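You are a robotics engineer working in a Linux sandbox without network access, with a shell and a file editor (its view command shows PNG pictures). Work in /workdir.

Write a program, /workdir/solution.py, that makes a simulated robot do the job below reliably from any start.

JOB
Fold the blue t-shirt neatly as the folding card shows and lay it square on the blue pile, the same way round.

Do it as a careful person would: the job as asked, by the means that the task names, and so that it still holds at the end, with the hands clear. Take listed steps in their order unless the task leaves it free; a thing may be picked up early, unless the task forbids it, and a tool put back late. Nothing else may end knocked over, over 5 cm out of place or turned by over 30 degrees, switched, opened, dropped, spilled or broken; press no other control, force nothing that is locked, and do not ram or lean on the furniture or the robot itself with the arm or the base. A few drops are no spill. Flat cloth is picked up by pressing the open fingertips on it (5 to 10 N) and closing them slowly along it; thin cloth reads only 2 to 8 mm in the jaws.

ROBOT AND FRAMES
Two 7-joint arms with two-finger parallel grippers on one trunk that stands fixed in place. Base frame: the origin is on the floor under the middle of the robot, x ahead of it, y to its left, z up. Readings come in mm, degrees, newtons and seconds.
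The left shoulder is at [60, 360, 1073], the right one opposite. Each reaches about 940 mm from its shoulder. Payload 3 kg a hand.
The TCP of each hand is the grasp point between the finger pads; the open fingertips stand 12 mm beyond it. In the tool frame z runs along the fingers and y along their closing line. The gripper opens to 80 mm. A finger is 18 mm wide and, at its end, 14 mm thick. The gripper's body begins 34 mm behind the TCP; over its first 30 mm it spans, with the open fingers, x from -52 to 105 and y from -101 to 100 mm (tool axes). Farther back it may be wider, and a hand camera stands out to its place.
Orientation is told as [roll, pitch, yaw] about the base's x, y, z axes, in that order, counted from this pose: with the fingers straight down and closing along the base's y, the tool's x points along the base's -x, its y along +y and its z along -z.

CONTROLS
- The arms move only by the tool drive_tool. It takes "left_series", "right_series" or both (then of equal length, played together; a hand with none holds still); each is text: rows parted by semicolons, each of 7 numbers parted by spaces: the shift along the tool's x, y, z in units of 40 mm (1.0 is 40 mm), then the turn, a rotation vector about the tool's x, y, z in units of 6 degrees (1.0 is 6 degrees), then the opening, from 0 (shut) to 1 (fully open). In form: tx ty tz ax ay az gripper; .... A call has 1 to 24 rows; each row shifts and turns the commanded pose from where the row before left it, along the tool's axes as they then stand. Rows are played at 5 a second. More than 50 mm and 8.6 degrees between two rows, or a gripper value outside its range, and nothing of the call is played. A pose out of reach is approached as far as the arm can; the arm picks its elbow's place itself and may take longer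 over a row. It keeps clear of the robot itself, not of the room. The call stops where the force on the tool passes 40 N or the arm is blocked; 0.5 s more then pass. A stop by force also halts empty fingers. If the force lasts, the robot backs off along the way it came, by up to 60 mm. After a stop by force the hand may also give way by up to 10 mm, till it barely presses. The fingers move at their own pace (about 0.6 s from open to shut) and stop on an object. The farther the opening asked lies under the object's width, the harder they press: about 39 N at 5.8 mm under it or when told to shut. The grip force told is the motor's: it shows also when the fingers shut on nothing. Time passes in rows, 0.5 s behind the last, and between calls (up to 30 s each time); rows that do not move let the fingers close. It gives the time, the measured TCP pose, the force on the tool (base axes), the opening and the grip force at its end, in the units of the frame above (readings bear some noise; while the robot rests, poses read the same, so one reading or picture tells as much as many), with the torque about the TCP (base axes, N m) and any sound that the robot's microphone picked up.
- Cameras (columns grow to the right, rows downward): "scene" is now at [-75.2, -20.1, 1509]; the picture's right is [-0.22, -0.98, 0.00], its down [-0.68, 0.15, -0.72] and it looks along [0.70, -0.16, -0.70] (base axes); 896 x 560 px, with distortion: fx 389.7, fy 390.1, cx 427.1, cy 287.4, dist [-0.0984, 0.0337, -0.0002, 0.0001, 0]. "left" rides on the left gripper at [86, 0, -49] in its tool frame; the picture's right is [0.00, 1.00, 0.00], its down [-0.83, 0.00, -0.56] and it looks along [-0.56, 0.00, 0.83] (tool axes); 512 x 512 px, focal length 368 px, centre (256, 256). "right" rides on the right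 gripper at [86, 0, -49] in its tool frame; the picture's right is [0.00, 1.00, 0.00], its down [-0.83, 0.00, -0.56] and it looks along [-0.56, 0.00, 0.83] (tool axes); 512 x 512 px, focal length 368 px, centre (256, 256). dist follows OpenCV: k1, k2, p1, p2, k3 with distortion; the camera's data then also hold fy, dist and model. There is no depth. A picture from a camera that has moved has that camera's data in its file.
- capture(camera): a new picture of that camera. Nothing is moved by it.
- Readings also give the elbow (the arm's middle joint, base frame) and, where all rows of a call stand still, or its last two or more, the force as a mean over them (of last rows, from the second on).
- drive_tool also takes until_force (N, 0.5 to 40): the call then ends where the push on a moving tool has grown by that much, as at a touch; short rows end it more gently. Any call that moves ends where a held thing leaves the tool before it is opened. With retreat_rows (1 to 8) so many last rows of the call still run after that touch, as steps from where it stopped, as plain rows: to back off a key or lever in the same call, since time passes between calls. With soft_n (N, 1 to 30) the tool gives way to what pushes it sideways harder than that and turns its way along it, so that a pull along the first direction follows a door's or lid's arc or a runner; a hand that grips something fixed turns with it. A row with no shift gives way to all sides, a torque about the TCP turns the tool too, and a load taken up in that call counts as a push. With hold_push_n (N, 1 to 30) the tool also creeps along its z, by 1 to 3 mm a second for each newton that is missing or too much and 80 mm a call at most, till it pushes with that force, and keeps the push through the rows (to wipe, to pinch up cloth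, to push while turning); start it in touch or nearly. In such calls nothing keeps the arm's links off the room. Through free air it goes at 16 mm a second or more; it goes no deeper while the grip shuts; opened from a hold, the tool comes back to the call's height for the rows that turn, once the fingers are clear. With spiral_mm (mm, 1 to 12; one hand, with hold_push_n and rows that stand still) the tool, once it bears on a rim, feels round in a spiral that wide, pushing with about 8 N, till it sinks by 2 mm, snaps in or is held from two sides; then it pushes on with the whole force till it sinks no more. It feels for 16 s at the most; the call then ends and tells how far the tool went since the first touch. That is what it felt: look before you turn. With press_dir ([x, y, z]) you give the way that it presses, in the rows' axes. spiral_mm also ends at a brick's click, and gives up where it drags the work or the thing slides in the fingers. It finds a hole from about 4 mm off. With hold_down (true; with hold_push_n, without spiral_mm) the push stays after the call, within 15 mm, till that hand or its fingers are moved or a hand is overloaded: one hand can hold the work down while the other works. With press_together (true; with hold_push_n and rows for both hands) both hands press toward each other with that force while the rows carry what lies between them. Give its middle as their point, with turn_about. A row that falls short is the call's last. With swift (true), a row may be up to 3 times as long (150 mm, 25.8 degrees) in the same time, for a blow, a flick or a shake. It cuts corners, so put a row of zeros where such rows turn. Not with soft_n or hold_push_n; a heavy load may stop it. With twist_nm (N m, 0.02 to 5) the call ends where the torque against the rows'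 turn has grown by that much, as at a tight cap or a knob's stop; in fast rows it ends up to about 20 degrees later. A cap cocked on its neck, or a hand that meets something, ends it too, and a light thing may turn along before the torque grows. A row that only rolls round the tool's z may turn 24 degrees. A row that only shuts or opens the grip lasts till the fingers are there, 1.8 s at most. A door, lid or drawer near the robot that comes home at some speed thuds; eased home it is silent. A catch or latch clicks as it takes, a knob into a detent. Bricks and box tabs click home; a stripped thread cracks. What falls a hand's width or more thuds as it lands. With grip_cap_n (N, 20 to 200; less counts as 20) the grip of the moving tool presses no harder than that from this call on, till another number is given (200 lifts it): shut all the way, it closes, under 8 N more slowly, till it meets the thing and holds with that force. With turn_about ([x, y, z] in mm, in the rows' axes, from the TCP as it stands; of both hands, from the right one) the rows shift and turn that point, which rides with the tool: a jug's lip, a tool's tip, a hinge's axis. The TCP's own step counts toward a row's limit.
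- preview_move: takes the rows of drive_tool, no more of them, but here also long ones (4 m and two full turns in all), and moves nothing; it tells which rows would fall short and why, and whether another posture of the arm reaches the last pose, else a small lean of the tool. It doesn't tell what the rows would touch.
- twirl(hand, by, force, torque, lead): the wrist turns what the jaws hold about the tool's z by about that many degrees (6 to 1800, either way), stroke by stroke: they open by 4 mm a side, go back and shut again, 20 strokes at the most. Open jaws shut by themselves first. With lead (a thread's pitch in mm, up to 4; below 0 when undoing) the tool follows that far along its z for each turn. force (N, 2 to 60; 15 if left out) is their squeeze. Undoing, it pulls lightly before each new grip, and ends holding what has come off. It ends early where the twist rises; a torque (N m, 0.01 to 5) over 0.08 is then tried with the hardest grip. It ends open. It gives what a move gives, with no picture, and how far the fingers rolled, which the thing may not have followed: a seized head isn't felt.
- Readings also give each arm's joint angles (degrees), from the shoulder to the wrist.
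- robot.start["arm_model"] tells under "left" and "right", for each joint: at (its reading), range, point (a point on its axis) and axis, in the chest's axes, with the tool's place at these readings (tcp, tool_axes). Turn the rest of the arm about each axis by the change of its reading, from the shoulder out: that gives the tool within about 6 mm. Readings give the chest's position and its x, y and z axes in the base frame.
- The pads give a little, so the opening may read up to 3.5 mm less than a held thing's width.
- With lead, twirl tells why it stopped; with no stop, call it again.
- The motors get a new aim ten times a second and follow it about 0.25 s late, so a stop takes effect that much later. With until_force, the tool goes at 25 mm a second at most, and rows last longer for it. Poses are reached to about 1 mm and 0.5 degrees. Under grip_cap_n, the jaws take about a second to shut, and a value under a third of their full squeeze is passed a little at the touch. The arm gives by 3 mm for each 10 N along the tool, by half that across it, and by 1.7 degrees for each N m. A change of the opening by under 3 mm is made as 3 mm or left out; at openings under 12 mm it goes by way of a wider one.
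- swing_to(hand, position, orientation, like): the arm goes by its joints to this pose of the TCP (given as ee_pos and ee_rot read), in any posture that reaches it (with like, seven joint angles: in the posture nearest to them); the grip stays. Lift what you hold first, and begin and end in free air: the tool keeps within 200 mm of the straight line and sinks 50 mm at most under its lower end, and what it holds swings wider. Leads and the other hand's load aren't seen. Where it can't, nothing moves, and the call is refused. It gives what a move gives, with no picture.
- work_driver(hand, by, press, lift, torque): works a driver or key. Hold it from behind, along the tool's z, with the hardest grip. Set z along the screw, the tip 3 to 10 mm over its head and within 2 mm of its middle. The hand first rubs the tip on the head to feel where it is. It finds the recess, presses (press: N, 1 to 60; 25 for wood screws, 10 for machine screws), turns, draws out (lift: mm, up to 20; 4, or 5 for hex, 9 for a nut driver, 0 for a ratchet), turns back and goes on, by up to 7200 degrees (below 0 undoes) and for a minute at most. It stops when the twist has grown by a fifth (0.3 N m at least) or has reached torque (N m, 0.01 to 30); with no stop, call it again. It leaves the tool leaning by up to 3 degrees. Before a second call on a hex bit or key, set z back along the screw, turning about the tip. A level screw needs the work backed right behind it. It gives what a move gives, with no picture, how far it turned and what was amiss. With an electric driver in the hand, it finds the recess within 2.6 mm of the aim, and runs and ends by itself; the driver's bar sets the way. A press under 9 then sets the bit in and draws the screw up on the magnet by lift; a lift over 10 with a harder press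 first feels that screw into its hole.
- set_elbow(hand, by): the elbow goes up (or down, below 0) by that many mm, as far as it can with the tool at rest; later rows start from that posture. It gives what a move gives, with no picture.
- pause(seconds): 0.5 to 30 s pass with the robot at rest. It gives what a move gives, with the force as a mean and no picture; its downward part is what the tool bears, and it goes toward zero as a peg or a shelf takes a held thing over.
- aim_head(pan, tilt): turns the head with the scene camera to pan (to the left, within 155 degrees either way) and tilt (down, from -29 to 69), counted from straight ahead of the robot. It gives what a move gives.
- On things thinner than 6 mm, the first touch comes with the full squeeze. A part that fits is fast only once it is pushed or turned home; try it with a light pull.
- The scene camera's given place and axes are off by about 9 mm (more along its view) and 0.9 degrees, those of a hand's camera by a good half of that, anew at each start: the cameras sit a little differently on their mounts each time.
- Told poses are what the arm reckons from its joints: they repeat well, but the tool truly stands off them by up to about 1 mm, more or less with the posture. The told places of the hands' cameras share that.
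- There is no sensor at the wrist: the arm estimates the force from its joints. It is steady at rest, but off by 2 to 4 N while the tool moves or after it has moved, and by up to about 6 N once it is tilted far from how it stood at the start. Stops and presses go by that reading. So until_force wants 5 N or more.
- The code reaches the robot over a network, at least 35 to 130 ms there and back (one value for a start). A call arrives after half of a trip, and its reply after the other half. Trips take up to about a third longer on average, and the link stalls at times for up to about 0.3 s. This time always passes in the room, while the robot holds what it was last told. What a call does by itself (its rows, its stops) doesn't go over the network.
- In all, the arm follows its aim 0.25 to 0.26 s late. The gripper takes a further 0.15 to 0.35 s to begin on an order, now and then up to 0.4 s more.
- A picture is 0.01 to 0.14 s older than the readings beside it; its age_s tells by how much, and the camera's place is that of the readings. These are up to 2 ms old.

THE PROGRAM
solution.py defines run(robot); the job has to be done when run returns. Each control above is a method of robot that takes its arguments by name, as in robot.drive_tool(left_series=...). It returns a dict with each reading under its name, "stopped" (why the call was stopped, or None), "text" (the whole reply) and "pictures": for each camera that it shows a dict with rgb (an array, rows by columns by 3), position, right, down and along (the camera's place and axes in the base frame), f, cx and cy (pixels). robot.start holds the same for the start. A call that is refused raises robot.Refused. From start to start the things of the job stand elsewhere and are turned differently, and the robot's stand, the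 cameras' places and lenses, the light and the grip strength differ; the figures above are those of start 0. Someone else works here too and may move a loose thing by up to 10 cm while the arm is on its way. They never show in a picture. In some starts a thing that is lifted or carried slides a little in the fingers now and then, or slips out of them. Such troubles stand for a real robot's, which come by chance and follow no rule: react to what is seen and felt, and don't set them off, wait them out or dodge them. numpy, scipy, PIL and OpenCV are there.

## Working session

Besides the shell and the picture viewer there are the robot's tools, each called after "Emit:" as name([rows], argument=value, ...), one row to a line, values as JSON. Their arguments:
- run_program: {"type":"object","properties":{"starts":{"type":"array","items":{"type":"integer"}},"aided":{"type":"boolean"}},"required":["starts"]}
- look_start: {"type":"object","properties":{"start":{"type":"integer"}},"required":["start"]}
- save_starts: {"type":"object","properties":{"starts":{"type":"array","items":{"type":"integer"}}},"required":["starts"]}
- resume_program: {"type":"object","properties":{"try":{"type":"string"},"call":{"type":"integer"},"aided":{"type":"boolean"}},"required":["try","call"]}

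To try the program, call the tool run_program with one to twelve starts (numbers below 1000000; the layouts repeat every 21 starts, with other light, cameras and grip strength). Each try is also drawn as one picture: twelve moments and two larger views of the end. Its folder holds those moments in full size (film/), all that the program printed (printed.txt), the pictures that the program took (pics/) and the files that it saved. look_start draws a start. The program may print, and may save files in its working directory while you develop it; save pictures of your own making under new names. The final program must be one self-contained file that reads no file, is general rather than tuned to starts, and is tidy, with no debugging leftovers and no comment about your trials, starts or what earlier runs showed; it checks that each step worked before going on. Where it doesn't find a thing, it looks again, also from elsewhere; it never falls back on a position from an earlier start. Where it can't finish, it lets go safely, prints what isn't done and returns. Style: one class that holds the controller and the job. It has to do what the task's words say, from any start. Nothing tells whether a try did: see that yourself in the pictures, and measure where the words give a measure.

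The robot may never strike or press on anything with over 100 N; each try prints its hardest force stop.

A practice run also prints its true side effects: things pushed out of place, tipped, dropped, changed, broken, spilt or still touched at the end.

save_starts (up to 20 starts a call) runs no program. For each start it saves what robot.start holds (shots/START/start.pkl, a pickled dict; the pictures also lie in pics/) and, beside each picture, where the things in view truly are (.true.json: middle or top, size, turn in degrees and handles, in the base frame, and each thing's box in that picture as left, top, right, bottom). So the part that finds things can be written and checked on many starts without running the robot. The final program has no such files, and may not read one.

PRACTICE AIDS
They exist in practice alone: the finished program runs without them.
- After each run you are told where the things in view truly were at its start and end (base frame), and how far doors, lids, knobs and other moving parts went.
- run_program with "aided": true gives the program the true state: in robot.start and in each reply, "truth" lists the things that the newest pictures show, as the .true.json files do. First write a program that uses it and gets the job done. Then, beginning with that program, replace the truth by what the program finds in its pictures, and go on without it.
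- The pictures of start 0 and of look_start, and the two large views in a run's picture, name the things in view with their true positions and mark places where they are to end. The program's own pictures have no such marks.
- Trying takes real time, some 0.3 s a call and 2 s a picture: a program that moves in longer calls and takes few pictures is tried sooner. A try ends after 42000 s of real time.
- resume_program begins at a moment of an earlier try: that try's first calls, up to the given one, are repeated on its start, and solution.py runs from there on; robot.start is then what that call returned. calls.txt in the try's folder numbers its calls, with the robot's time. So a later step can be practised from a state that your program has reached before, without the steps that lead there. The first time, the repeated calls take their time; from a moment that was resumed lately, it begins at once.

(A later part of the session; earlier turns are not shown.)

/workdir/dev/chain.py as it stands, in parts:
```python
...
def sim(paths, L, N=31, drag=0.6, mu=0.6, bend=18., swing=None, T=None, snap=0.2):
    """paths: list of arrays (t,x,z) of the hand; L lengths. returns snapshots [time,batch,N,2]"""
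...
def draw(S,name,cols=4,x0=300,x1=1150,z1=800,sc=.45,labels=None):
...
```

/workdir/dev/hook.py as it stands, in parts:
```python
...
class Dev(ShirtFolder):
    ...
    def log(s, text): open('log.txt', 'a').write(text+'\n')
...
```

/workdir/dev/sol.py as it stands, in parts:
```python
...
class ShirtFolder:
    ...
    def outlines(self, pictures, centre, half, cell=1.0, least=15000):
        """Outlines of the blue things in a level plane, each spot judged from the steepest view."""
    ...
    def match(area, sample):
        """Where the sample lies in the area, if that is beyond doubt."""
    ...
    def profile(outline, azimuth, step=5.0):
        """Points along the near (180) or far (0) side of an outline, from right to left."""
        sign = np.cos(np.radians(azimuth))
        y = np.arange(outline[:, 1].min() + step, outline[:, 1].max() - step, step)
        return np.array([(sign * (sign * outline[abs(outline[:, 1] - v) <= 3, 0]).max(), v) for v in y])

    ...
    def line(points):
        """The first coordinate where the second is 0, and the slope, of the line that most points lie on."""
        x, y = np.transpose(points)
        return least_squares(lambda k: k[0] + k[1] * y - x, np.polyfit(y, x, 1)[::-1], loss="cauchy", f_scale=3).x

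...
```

View /workdir/pics/c.jpg

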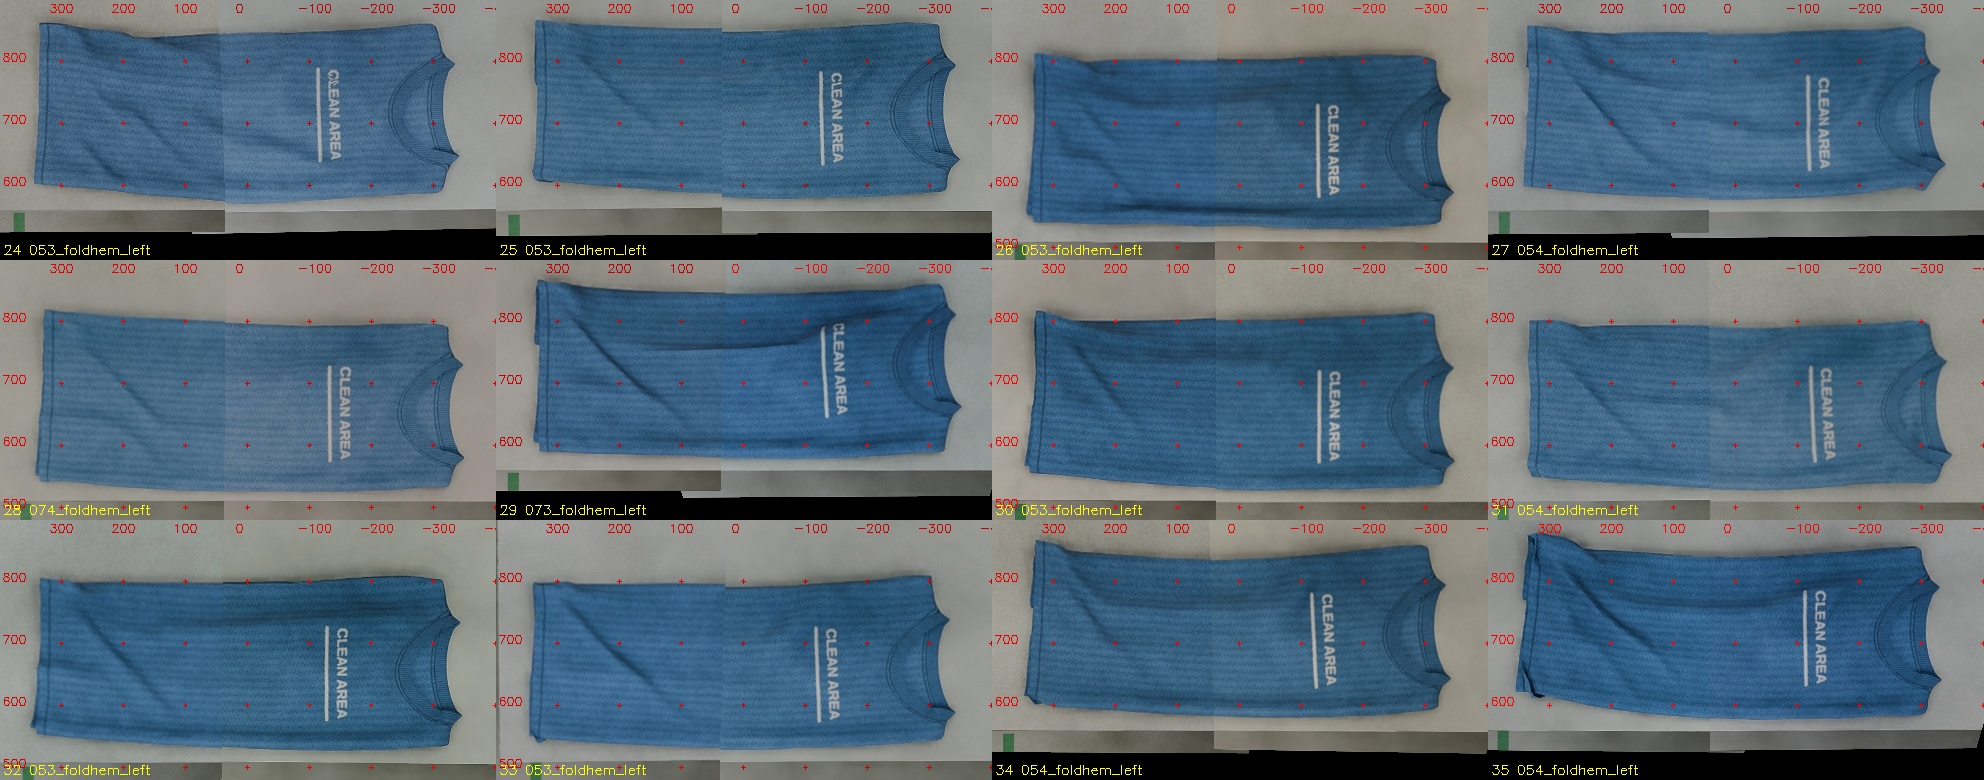

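View /workdir/pics/d.jpg

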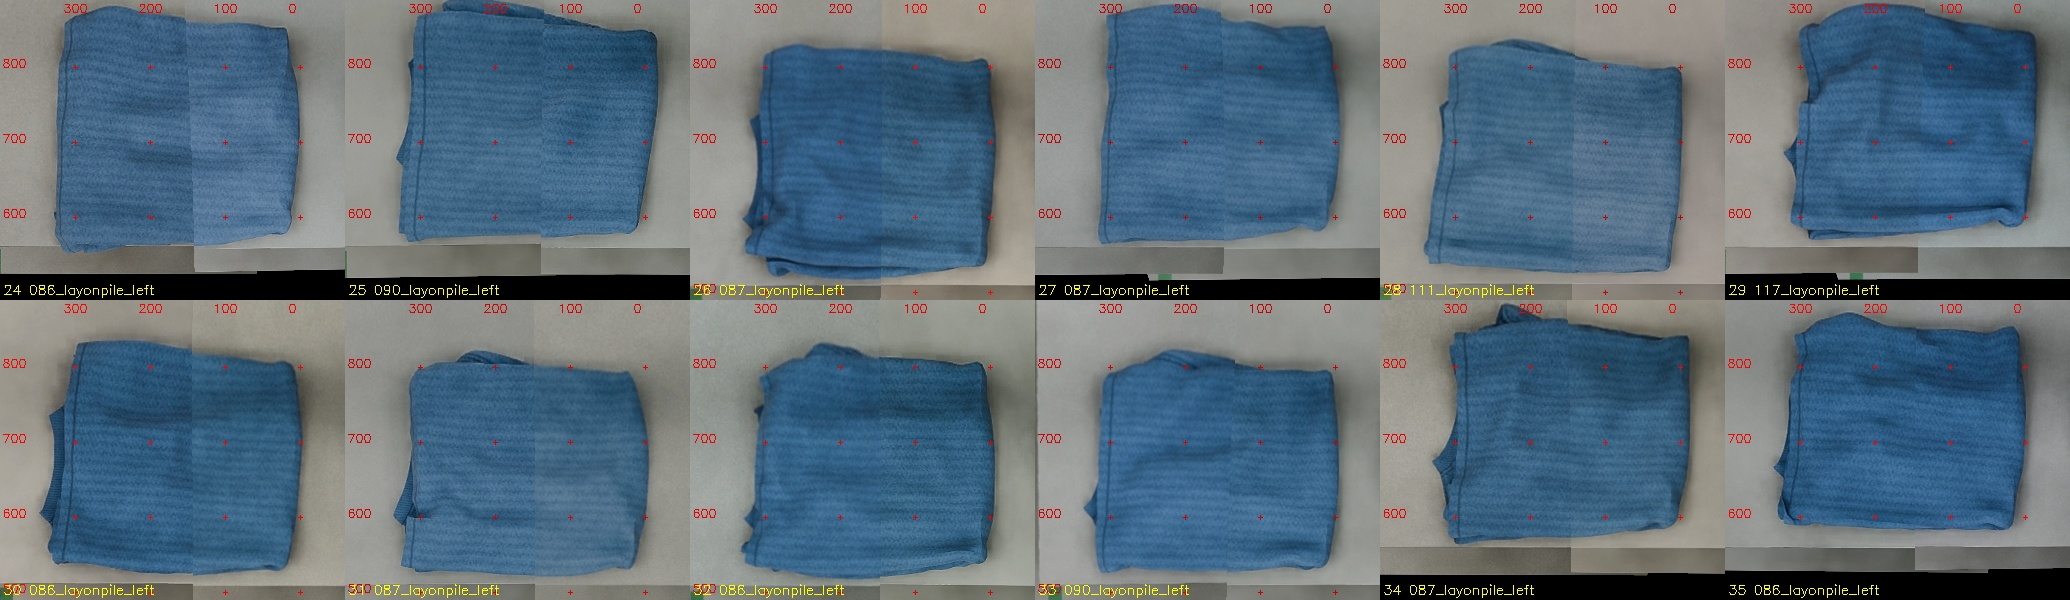

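```bash
cd /workdir; cat > dev/oc.py <<'E'
"""true hem corners, cuffs and neck at each stage, in the frame of the fold"""
import sys,glob,re,numpy as np
np.set_printoptions(precision=0,suppress=True,legacy='1.25')
def fr(c,a): a=np.radians(a); return lambda p:((np.array(p)-c)@np.array([[np.cos(a),np.sin(a),0],[-np.sin(a),np.cos(a),0],[0,0,1]]).T).round().astype(int)
f=lambda v:'(%4d,%4d,%2d)'%tuple(v)
for d in sorted(glob.glob('runs/%s_start*'%sys.argv[1]),key=lambda d:int(d.split('start')[1])):
    L=open(d+'/log.txt').read().split('\n'); g=lambda l:(eval(re.search(r'own(\S+)',l).group(1)),eval(re.search(r'neck(\S+)',l).group(1)),int(re.search(r'top(\d+)',l).group(1)))
    fo=[eval(l[9:]) for l in L if l.startswith('   found (([')and l.count('[')==2 and l.count(',')==6]
    try:
        a=g([l for l in L if '== fold_far' in l][0]); F,N,t,w,_=fo[0]; T=fr(np.r_[np.add(F,N)/2,740],t-90)
        print(d.split('start')[1],'strip ',*map(f,map(T,a[0])),'neck',f(T(a[1])),'top',a[2]-740,'w',w,'turn %.1f'%t)
        a=g([l for l in L if 'viewed' in l][-1]); F,N,t,w,_=fo[1]; T=fr(np.r_[np.add(F,N)/2,740],t+90)
        print('   packet',*map(f,[T(p)*(1,-1,1) for p in a[0]]),'neck',f(T(a[1])*(1,-1,1)),'top',a[2]-740,'w',w,'turn %.1f'%t)
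        l=[l for l in L if '== return_pile' in l][0]; pc=[np.array(eval(m)) for m in re.findall(r'folded blue (\[.*?\])',l)]; yaw=[float(m) for m in re.findall(r'folded blue \[.*?\]/(\S+)',l)]
        k=int(np.argmax([p[2] for p in pc])); T=fr(np.r_[pc[k][:2],779],yaw[k]+90); a=g(l)
        print('   pile  ',*map(f,map(T,a[0])),'neck',f(T(a[1])),'top',a[2]-779)
    except Exception as e: print(repr(e))
E
python dev/oc.py 031; grep -c SHORT runs/031_start*/log.txt; cat dev/chain.py
```

```text
24 strip  (-302,  69, 2) (-297, -12, 2) ( 203,  79, 1) ( 237, -61, 9) neck ( 350,  11, 2) top 30 w 272.0 turn 0.4
   packet ( 291,  64, 6) ( 291,-137, 2) ( 257, -55,17) ( 242, -19, 4) neck ( 278, -16, 2) top 44 w 282.0 turn -1.4
   pile   ( 110,  88, 4) ( 140,-136, 6) (  84, -59, 5) (  59, -24, 9) neck ( 173,   5, 2) top 39
25 strip  (-313,  52, 2) (-293, -33, 1) ( 212,  93, 1) ( 231, -49, 7) neck ( 349,  18, 2) top 24 w 266.5 turn -2.0
   packet ( 304,  33, 4) ( 302,-116, 8) ( 259, -57,17) ( 211, -43, 6) neck ( 311,  -8, 2) top 45 w 269.0 turn -7.6
   pile   ( 118,  53,13) ( 125,-120, 4) ( 101, -56,12) (  66,   3,15) neck ( 164,  -2, 2) top 41
26 strip  (-304,  60, 2) (-296, -33, 1) ( 216,  79, 1) ( 237, -46,10) neck ( 352,   0, 2) top 31 w 266.0 turn -0.1
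   packet ( 282,  70,13) ( 278, -66, 5) ( 253, -39,12) ( 216,   8,11) neck ( 295,  -8, 2) top 43 w 275.0 turn -2.5
   pile   (  97,  67, 8) ( 114, -66, 6) (  51, -35, 5) (  71,  25,21) neck ( 141,   4, 2) top 43
27 strip  (-306,  89, 2) (-295,  -7, 2) ( 203, 100, 1) ( 240, -40, 5) neck ( 354,   2, 2) top 29 w 266.5 turn -0.1
   packet ( 279,  85, 2) ( 289, -86, 7) ( 269, -25,16) ( 238,  13,12) neck ( 277, -21, 2) top 45 w 270.0 turn 0.4
   pile   ( 104,  91,12) ( 135,-115, 6) ( 112, -49, 6) (  64,   6, 8) neck ( 174,  15, 2) top 42
28 strip  (-311,  64, 2) (-300, -26, 2) ( 208,  93, 1) ( 233, -42, 5) neck ( 354,   9, 2) top 24 w 271.5 turn -2.0
   packet ( 279,  58, 6) ( 298, -68,16) ( 250, -20,10) ( 220,  -7, 5) neck ( 298,   9, 2) top 46 w 273.0 turn -3.1
   pile   (  81,  66,19) (  90, -66, 9) (  68, -33,12) (  49,  22,22) neck ( 127,  30, 2) top 44
29 strip  (-315,  63, 2) (-295, -31, 1) ( 222,  75, 1) ( 225, -67, 5) neck ( 348,  33, 2) top 27 w 265.0 turn -0.8
   packet ( 285,  45, 4) ( 281, -85, 6) ( 243,  -9, 4) ( 198, -30, 5) neck ( 291,  18, 2) top 59 w 260.0 turn -3.7
   pile   ( 135,  65, 5) ( 108, -62,12) (  73, -14, 5) (  75,   3,22) neck ( 162,  16, 2) top 39
30 strip  (-304,  58, 2) (-297, -18, 1) ( 210,  94, 1) ( 240, -31, 5) neck ( 352,  -8, 2) top 25 w 271.5 turn -0.6
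   packet ( 286,  89, 2) ( 287, -72, 6) ( 260, -27, 8) ( 240,  12, 9) neck ( 307, -10, 2) top 50 w 276.0 turn -3.1
   pile   (  92,  98, 6) ( 110, -98, 6) (  70, -41,14) (  68,  22,16) neck ( 159,  -3, 5) top 47
31 strip  (-309,  62, 2) (-293, -11, 2) ( 204, 105, 1) ( 229, -58, 7) neck ( 351,   7, 2) top 32 w 262.0 turn -0.8
   packet ( 279,  44, 7) ( 270, -41, 5) ( 271, -15, 4) ( 217,  -8, 6) neck ( 301,   3, 2) top 50 w 262.0 turn -0.8
   pile   ( 108,  55,20) ( 129, -63, 8) (  89, -25,10) (  84,   6,20) neck ( 167,  -7, 3) top 40
32 strip  (-306,  63, 2) (-304, -14, 2) ( 213,  88, 1) ( 241, -35, 7) neck ( 350,   4, 2) top 24 w 265.0 turn -0.8
   packet ( 262,  70, 7) ( 284, -52, 6) ( 257, -13, 3) ( 226,  25, 5) neck ( 287,  13, 2) top 64 w 271.0 turn 1.4
   pile   (  97,  69, 5) ( 125, -64, 7) (  78, -23, 3) (  48,  10,27) neck ( 141,  17, 3) top 46
33 strip  (-301,  46, 2) (-302, -21, 1) ( 210, 103, 1) ( 242, -48, 5) neck ( 350,   6, 2) top 29 w 266.0 turn -0.5
   packet ( 282,  40, 4) ( 287, -56, 7) ( 259, -35,13) ( 215, -20, 5) neck ( 299,  21, 2) top 47 w 262.0 turn -0.4
   pile   ( 100,  56, 7) ( 134, -70, 5) (  85, -62,14) (  61,  13,23) neck ( 146,  32, 2) top 38
34 strip  (-306,  60, 2) (-293, -13, 1) ( 215,  99, 1) ( 244, -59, 6) neck ( 352,  20, 2) top 26 w 252.0 turn -0.9
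   packet ( 268,  38, 4) ( 276, -68, 7) ( 254, -23, 5) ( 209, -15, 9) neck ( 289,  24, 2) top 47 w 257.0 turn -1.7
   pile   ( -26, 843,-37) (-123, 746,-28) (-101, 797,-35) ( -19, 723,-38) neck ( -96, 725,-32) top 83
35 strip  (-304,  70, 2) (-292, -24, 2) ( 215,  90, 1) ( 237, -61, 5) neck ( 352,  17, 2) top 28 w 259.0 turn -1.3
   packet ( 277,  51, 6) ( 289, -61, 8) ( 267, -23,18) ( 204, -34, 7) neck ( 299,  21, 2) top 51 w 263.0 turn -1.0
   pile   ( 104,  56,12) ( 136, -73, 6) (  74, -30, 8) (  77, -13,25) neck ( 161,  13, 6) top 42
runs/031_start24/log.txt:0
runs/031_start25/log.txt:2
runs/031_start26/log.txt:0
runs/031_start27/log.txt:0
runs/031_start28/log.txt:0
runs/031_start29/log.txt:2
runs/031_start30/log.txt:0
runs/031_start31/log.txt:0
runs/031_start32/log.txt:0
runs/031_start33/log.txt:0
runs/031_start34/log.txt:0
runs/031_start35/log.txt:1
import numpy as np, cv2
def sim(paths, L, N=31, drag=0.6, mu=0.6, bend=18., swing=None, T=None, snap=0.2):
    """paths: list of arrays (t,x,z) of the hand; L lengths. returns snapshots [time,batch,N,2]"""
    B=len(paths); L=np.broadcast_to(L,(B,)).astype(float); seg=(L/(N-1))[:,None]
    T=T or max(p[-1,0] for p in paths)+.6; dt=4e-4; ts=np.arange(0,T,dt)
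    k=np.ones(int(.12/dt)); k/=k.sum()
    H=np.array([[np.convolve(np.r_[np.full(len(k)-1,p[0,c]),np.interp(ts,p[:,0],p[:,c])],k,'valid') for c in (1,2)] for p in paths]).transpose(2,0,1)
    s=np.arange(N)[None]*seg; P=np.stack([H[0,:,:1]+(0 if swing is None else np.array(swing)[:,None]*(s/L[:,None])**1.5)+0*s,H[0,:,1:]-s],-1); V=np.zeros_like(P)
    EI=9810*bend**3; out=[]
    for i,t in enumerate(ts):
        c=P[:,2:]-2*P[:,1:-1]+P[:,:-2]; F=np.zeros_like(P); F[:,2:]-=c; F[:,1:-1]+=2*c; F[:,:-2]-=c
        V+=dt*(F*EI/seg[...,None]**4+[0,-9810]-drag*V*(1+np.linalg.norm(V,axis=-1,keepdims=True)/500))
        Q=P+dt*V; Q[:,0]=H[i]
        for it in range(2):
            for a in (0,1):
                A,Bq=Q[:,a:-1:2],Q[:,a+1::2]; d=Bq-A; n=np.linalg.norm(d,axis=-1); e=d*((n-seg)/n/2)[...,None]; A+=e; Bq-=e
                Q[:,0]=H[i]
        pen=np.maximum(-Q[...,1],0); dx=Q[...,0]-P[...,0]; Q[...,0]-=np.clip(dx,-mu*pen,mu*pen); Q[...,1]+=pen
        V=(Q-P)/dt; P=Q
        if i%int(snap/dt)==0: out.append(P.copy())
    out.append(P); return np.array(out)
def draw(S,name,cols=4,x0=300,x1=1150,z1=800,sc=.45,labels=None):
    ims=[]
    for b in range(S.shape[1]):
        im=np.full((int(z1*sc)+15,int((x1-x0)*sc),3),255,np.uint8)
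        for x in range(x0,x1,100): cv2.line(im,(int((x-x0)*sc),0),(int((x-x0)*sc),999),(225,)*3); cv2.putText(im,str(x),(int((x-x0)*sc),10),0,.3,(0,0,0))
        for i,P in enumerate(S[:,b]):
            f=i/len(S); cv2.polylines(im,[np.c_[(P[:,0]-x0)*sc,(z1-P[:,1])*sc].astype(np.int32)],False,(int(255*(1-f)),90,int(255*f)),1,cv2.LINE_AA)
        if labels: cv2.putText(im,labels[b],(3,28),0,.4,(0,0,0))
        ims.append(im)
    while len(ims)%cols: ims.append(ims[0]*0)
    cv2.imwrite(name,np.vstack([np.hstack(ims[i:i+cols]) for i in range(0,len(ims),cols)]))
```

```bash
cd /workdir; cat > dev/c9.py <<'E'
import sys; sys.path.insert(0,'dev')
from chain import *
def path(rows,t0=1.0):
    rows=np.array(rows,float); t=np.r_[0,t0+.2*np.arange(len(rows))]
    return np.c_[t,np.r_[rows[:1],rows]+(400,0)]
tail=[(260,250),(225,215),(190,180),(155,143),(120,105),(85,68),(58,40),(40,25),(40,25)]
V={'old':[(155,395),(204,364),(253,369),(300,373),(350,378),(365,385),(365,385),(365,385),(365,385),(365,385),(358,375),(335,340),(295,295)]+tail,
'a':[(155,395),(195,405),(240,412),(285,412),(330,412),(375,410),(368,385),(345,345),(305,298)]+tail,
'b':[(155,395),(185,405),(225,412),(275,415),(325,415),(375,412),(375,385),(355,345),(310,298)]+tail,
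'c':[(155,395),(190,405),(235,412),(285,415),(335,415),(375,412),(378,400),(365,365),(335,325),(298,288)]+tail,
}
P=[path(v) for v in V.values()]
for bend in (18,30):
    S=sim(P+P,[388]*len(P)+[315]*len(P),bend=bend,N=25)
    print(bend,[ (k,int(S[-1,i,-1,0]-400),int(S[-1,i+len(P),-1,0]-400), int(S[:,i,-1,0].max()-400)) for i,k in enumerate(V)])
draw(S[4:],'pics/a.jpg',x0=350,x1=900,z1=450,sc=.8,labels=list(V)*2)
E
time python dev/c9.py; grep -h -B1 -A1 " lifted" runs/031_start2[456]/log.txt | cut -c1-230
```

```text
18 [('old', 365, 332, 375), ('a', 358, 336, 407), ('b', 389, 342, 419), ('c', 418, 332, 422)]
30 [('old', 357, 334, 369), ('a', 422, 334, 427), ('b', 421, 341, 429), ('c', 404, 333, 413)]
64 pinched t92.0 L[806,32,759] w8.6 R[605,30,762] w8.1 J[16,75,17,48,-26,50,-146][67,51,-29,111,5,2,46] F6,1 @07:07
65 lifted t96.8 L[807,372,1130] w8.2 R[602,360,1132] w7.6 J[-28,44,38,56,2,83,-181][66,51,-23,56,8,24,63] F[2,0,-1][1,-3,-1] own[[785,407,823],[608,406,821],[680,403,869],[717,370,857]] neck[717,374,782] o0.08 top1142 @07:10
66 laid t100.1 L[805,38,779] w8.0 R[607,39,777] w7.2 J[15,70,16,54,-25,49,-146][68,50,-31,111,4,4,48] own[[788,314,746],[587,319,742],[668,283,757],[704,267,744]] neck[708,303,741] o0.26 top792 @07:12
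--
97 pinched t147.4 L[812,23,761] w8.4 R[614,25,764] w8.1 J[16,82,28,38,-45,58,-141][57,49,-27,109,-40,-3,87] F9,2 @07:25
98 lifted t150.0 L[808,76,1125] w8.1 R[617,76,1129] w8.1 J[-8,48,49,58,-24,68,-153][42,12,-3,106,-20,31,59] F[1,1,-2][1,-2,-1] own[[804,100,843],[610,104,826],[682,109,875],[704,85,878]] neck[722,72,797] o0.07 top1151 @07:26
99 carried t153.8 L[730,-134,1178] w7.6 R[801,-318,1178] w7.7 J[30,42,22,55,-52,64,-6][-10,37,7,55,29,86,-120] own[[755,-146,903],[803,-323,869],[759,-276,918],[758,-241,941]] neck[753,-203,857] o0.07 top1205 @07:28
--
64 pinched t87.5 L[810,22,760] w7.6 R[614,29,763] w6.3 J[19,74,11,49,-21,46,-148][68,53,-32,110,2,2,52] F9,1 @07:06
65 lifted t92.3 L[810,367,1132] w7.3 R[612,359,1132] w6.3 J[-24,43,31,55,6,83,-181][66,53,-24,56,5,20,67] F[-1,0,-1][-2,0,0] own[[783,374,823],[644,398,830],[700,386,874],[696,357,900]] neck[742,358,799] o0.07 top1149 @07:09
66 laid t96.4 L[808,40,777] w7.3 R[615,38,777] w5.9 J[18,68,10,57,-21,44,-146][68,51,-32,110,-2,2,53] own[[783,308,744],[636,323,747],[689,273,756],[698,224,746]] neck[743,319,742] o0.26 top792 @07:12
--
102 pinched t144.5 L[800,-6,765] w31.4 R[620,16,765] w6.6 J[12,83,43,40,-62,60,-142][59,50,-30,108,-46,0,99] F0,4 @07:22
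103 lifted t147.8 L[799,47,1132] w6.3 R[620,66,1130] w6.6 J[-11,56,65,55,-40,72,-152][47,12,-9,106,-25,32,68] F[-1,1,-1][-1,0,0] own[[816,47,815],[625,83,828],[683,73,868],[684,41,889]] neck[712,34,792] o0.07 top1144 @07:24
104 carried t151.4 L[731,-145,1175] w5.9 R[796,-318,1177] w6.3 J[24,46,36,53,-66,66,-3][-7,37,1,55,34,89,-120] own[[766,-204,869],[784,-327,872],[751,-288,914],[756,-247,944]] neck[812,-231,856] o0.07 top1192 @07:26
--
65 pinched t88.5 L[762,27,758] w7.8 R[573,30,762] w7.4 J[16,70,17,56,-19,57,-148][63,46,-24,115,2,7,46] F8,1 @07:06
66 lifted t92.5 L[763,369,1133] w7.0 R[575,360,1134] w7.4 J[-26,42,32,54,5,96,-182][61,48,-11,55,4,36,60] F[1,-2,0][-1,-2,0] own[[757,366,833],[615,360,828],[649,380,873],[690,339,881]] neck[676,340,798] o0.07 top1150 @07:08
67 laid t96.6 L[760,40,778] w7.0 R[575,40,777] w7.0 J[14,65,17,61,-19,56,-148][63,44,-24,114,-1,9,49] own[[754,298,752],[618,300,745],[645,276,752],[688,235,751]] neck[676,314,742] o0.25 top796 @07:11
--
98 pinched t140.1 L[763,13,759] w7.8 R[573,20,764] w7.4 J[16,78,28,42,-36,68,-144][47,42,-13,116,-33,3,75] F7,2 @07:23
99 lifted t142.7 L[762,68,1126] w7.4 R[576,70,1129] w7.4 J[-7,46,48,57,-16,79,-156][33,8,8,109,-11,39,53] F[1,0,-2][0,-1,-2] own[[765,84,843],[608,88,837],[655,101,879],[678,69,904]] neck[670,52,816] o0.07 top1153 @07:24
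100 carried t147.0 L[673,-132,1178] w7.0 R[735,-310,1180] w7.4 J[22,32,30,70,-44,62,-16][-4,20,1,78,24,81,-115] own[[683,-149,896],[725,-270,885],[685,-249,927],[708,-204,950]] neck[746,-193,874] o0.07 top1207 @07:27
real	0m4.012s
user	0m3.602s
sys	0m0.053s
```

```bash
cd /workdir; cat > dev/hg.py <<'E'
"""neck and hem corners relative to the hands while hanging, and on the pile"""
import sys,glob,re,numpy as np
f=lambda v:'(%4d,%4d,%4d)'%tuple(v)
for b in sys.argv[1:]:
 for d in sorted(glob.glob('runs/%s_start*'%b),key=lambda d:int(d.split('start')[1])):
    L=open(d+'/log.txt').read().split('\n'); txt='%-4s'%d.split('start')[1]
    for l in [l for l in L if re.match(r'\d+ (lifted|carried|laid)',l)][1:]:
        g=lambda k:np.array(eval(re.search(k+r'(\[\S+)',l).group(1)),float); a,c=g(' L'),g(' R'); u=(a-c)*(1,1,0); u/=np.linalg.norm(u)
        A=np.array([[u[1],-u[0],0],u,[0,0,1]]); txt+=' %s%s'%(l.split()[1][:4],f(A@(g('neck')-(a+c)/2)))
    print(txt)
E
python dev/hg.py 030 031
```

```text
12   lift(   3,  11,-345) laid(-295,  13, -34) lift(  15, -13,-336) carr(  29, -23,-338) laid( 320, -12, -32)
13   lift(  39,  27,-332) laid(-269,  36, -35) lift( -12,  33,-303) carr( -35,  31,-290) laid( 284,  29, -32)
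14   lift(  47,  19,-325) laid(-258,  34, -34) lift(  11,  28,-317) carr( -16,  29,-305) laid( 307,  25, -31)
15   lift(  46,  10,-338) laid(-289,  23, -34) lift(   0,  21,-315) carr(   3,  17,-313) laid( 294,  26, -32)
16   lift(  57,  45,-342) laid(-278,  47, -36) lift(  -8,  36,-311) carr(  -9,  26,-299) laid( 279,  26, -32)
17   lift(  52,  27,-333) laid(-267,  36, -34) lift(  15,  25,-306) carr(  25,  12,-310) laid( 296,  19, -31)
18   lift(  41,  23,-328) laid(-228,   3, -36) lift(  31,  23,-313) carr(  32,  25,-314) laid( 297,  21, -35)
19   lift(  19,  43,-334) laid(-284,  36, -34) lift(  11,  27,-299) carr(  28,  37,-292) laid( 283,  23, -32)
20   lift(  23,   3,-339) laid(-284,  15, -36) lift(  20,   1,-301) carr(  34,  11,-300) laid( 286,   3, -33)
21   lift(  36,  17,-342) laid(-284,  23, -35) lift(  20,   1,-320) carr(  43,  -7,-324) laid( 313,  -4, -30)
22   lift(  34,  24,-343) laid(-290,  36, -35) lift(   0,  16,-312) carr(  -1,  17,-307) laid( 292,  31, -33)
23   lift(  36,   5,-337) laid(-282,  24, -34) lift(  -7,  25,-318) carr( -24,  22,-310) laid( 301,  24, -32)
24   lift(  -7,  12,-349) laid(-264,   0, -37) lift(   4,   9,-330) carr(  -3,  25,-321) laid( 320,  11, -31)
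25   lift(   6,  30,-333) laid(-279,  34, -35) lift(  22,   4,-339) carr(  45, -16,-320) laid( 317,  10, -32)
26   lift(  24,   5,-335) laid(-274,   8, -35) lift(  16,   1,-311) carr(  48,  12,-305) laid( 291,  10, -32)
27   lift(   0,  -4,-352) laid(-250, -13, -35) lift(  18,  17,-342) carr(  21,  31,-333) laid( 329,  23, -32)
28   lift(   3,  23,-336) laid(-279,  29, -35) lift(   4,  30,-316) carr(   0,  27,-310) laid( 288,  30, -32)
29   lift(  50,  32,-331) laid(-263,  53, -35) lift(  26,  20,-334) carr(  -9,  18,-321) laid( 314,  24, -33)
30   lift(  25,  -7,-341) laid(-289,  13, -36) lift(   8,   1,-331) carr(  27,  13,-330) laid( 308,   4, -31)
31   lift(  48,  -4,-346) laid(-275,  13, -36) lift(   4,   5,-334) carr(  20,   4,-334) laid( 318,   0, -33)
32   lift(  25,  12,-335) laid(-266,  12, -36) lift(  20,  18,-307) carr(  25,  25,-307) laid( 289,  27, -34)
33   lift(  25,  17,-330) laid(-270,  22, -34) lift(  -1,  34,-317) carr(   0,  32,-313) laid( 298,  32, -33)
34   lift(  34,  33,-334) laid(-262,  40, -34)
35   lift(  32,  15,-336) laid(-277,  29, -34) lift(   0,  16,-327) carr( -23,  15,-314) laid( 310,  15, -29)
```

```bash
cd /workdir; cat > dev/t5.py <<'E'
import sys,glob,pickle,cv2,re,numpy as np
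np.set_printoptions(precision=1,suppress=True,legacy='1.25')
exec(open('dev/sol.py').read())
def load(f):
    p=pickle.load(open(f[:-4]+'.cam','rb')); p['rgb']=cv2.imread(f)[...,::-1]; p['free']=np.unpackbits(p['free'])[:p['rgb'].size//3].reshape(p['rgb'].shape[:2]); return p
s=ShirtFolder.__new__(ShirtFolder); s.table=740.; R=[]
for b in sys.argv[1:]:
  for d in sorted(glob.glob('runs/%s_start*'%b),key=lambda d:int(d.split('start')[1])):
    L=open(d+'/log.txt').read().split('\n'); g=lambda t:sorted(glob.glob(d+'/v/*_%s_*.jpg'%t))
    o=s.outlines([load(f) for f in g('foldhem')[:2]],s.at((760,20),10),(320,440))[0]
    near,far=s.profile(o,180),s.profile(o,0); y0=o[:,1].min(); y=y0+371; mid=(near+far)/2
    l=[l for l in L if '== fold_far' in l][0]; nk=eval(re.search(r'neck(\S+)',l).group(1))
    at=lambda q,v:np.median(q[abs(q[:,1]-v)<25,0]); x=np.median(mid[abs(mid[:,1]-y)<60,0])
    t0=-np.degrees(np.arctan(s.line(mid[16:-4])[1])); t1=-np.degrees(np.arctan(s.line(mid[16:84])[1])); tn=np.degrees(np.arctan2(nk[0]-x,y-nk[1]))
    R.append([t0,t1,tn]+[at(near,y0+v)-x for v in (80,220,371,510,630)]+[at(far,y0+v)-x for v in (80,220,371,510,630)]+[nk[0]-x,o[:,1].max()-y0])
    print(d[5:],np.array(R[-1][:3]),np.array(R[-1][3:]).round().astype(int))
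R=np.array(R); print(R.mean(0)); print(R.std(0)); print(np.std(R[:,0]-R[:,2]),np.std(R[:,1]-R[:,2]))
E
python dev/t5.py 030 031
```

```text
030_start12 [-1.3  1.   1.4] [-122 -132 -132 -122 -110  142  132  132  134  142    8  688]
030_start13 [-0.1  2.1  2. ] [-128 -133 -136 -129 -118  149  142  135  139  147   12  689]
030_start14 [-2.1  0.3  0.9] [-131 -133 -129 -120 -109  137  129  129  135  147    5  687]
030_start15 [-1.3  0.4 -0.1] [-140 -144 -138 -128 -120  142  140  138  138  146    0  691]
030_start16 [-1.2  1.4  3.6] [-125 -131 -131 -123 -113  142  137  130  140  145   22  684]
030_start17 [1.  2.7 4. ] [-112 -122 -124 -120 -108  144  134  124  130  152   24  683]
030_start18 [0.  1.9 5.4] [-124 -130 -132 -128 -118  148  136  132  132  140   32  689]
030_start19 [-1.3  1.1  1.5] [-129 -135 -132 -122 -107  145  135  131  137  151    9  685]
030_start20 [-0.7  2.1  1.8] [-130 -138 -138 -129 -125  154  144  136  140  144   11  686]
030_start21 [0.  2.6 2.7] [-123 -131 -133 -125 -114  149  140  132  136  148   16  682]
030_start22 [-1.1  1.6  2.1] [-117 -127 -130 -120 -108  140  132  130  134  141   13  680]
030_start23 [-0.9  0.8 -0.2] [-130 -136 -136 -130 -118  142  138  136  142  146   -2  694]
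031_start24 [0.4 2.4 2. ] [-122 -132 -137 -124 -112  150  140  136  130  150   12  684]
031_start25 [-2.   1.9  0.9] [-129 -134 -133 -120 -110  148  139  133  141  146    5  687]
031_start26 [-0.1  0.4 -0.2] [-135 -138 -133 -130 -128  140  138  134  133  139   -1  687]
031_start27 [-0.2  1.9  0.1] [-116 -130 -134 -126 -118  144  138  134  136  144    0  679]
031_start28 [-2.  -0.2 -0.6] [-131 -136 -136 -131 -121  135  132  136  145  153   -4  690]
031_start29 [-0.8  1.   4.5] [-126 -132 -132 -128 -124  144  134  132  136  148   28  689]
031_start30 [-0.6  1.2 -1.9] [-132 -136 -136 -124 -114  146  140  136  136  142  -12  691]
031_start31 [-0.8  1.9  0.2] [-121 -129 -131 -123 -115  139  132  131  133  140    1  684]
031_start32 [-0.7  0.7 -0.1] [-134 -138 -132 -126 -118  144  136  134  132  134    0  693]
031_start33 [-0.4  2.3  0.5] [-123 -129 -133 -125 -118  147  134  133  134  137    3  686]
031_start34 [-1.   2.2  2.4] [-122 -128 -126 -120 -112  148  134  126  132  150   14  685]
031_start35 [-1.4  1.4  1.5] [-126 -131 -130 -118  -97  145  134  130  138  165    9  685]
[  -0.8    1.5    1.4 -126.1 -132.6 -132.7 -124.6 -114.6  144.4  136.3
  132.4  135.9  145.7    8.7  686.6]
[ 0.8  0.8  1.7  6.3  4.4  3.4  3.9  6.6  4.4  3.6  3.4  3.9  6.2 10.4
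  3.7]
1.6195542995925334 1.5050746517689984
```

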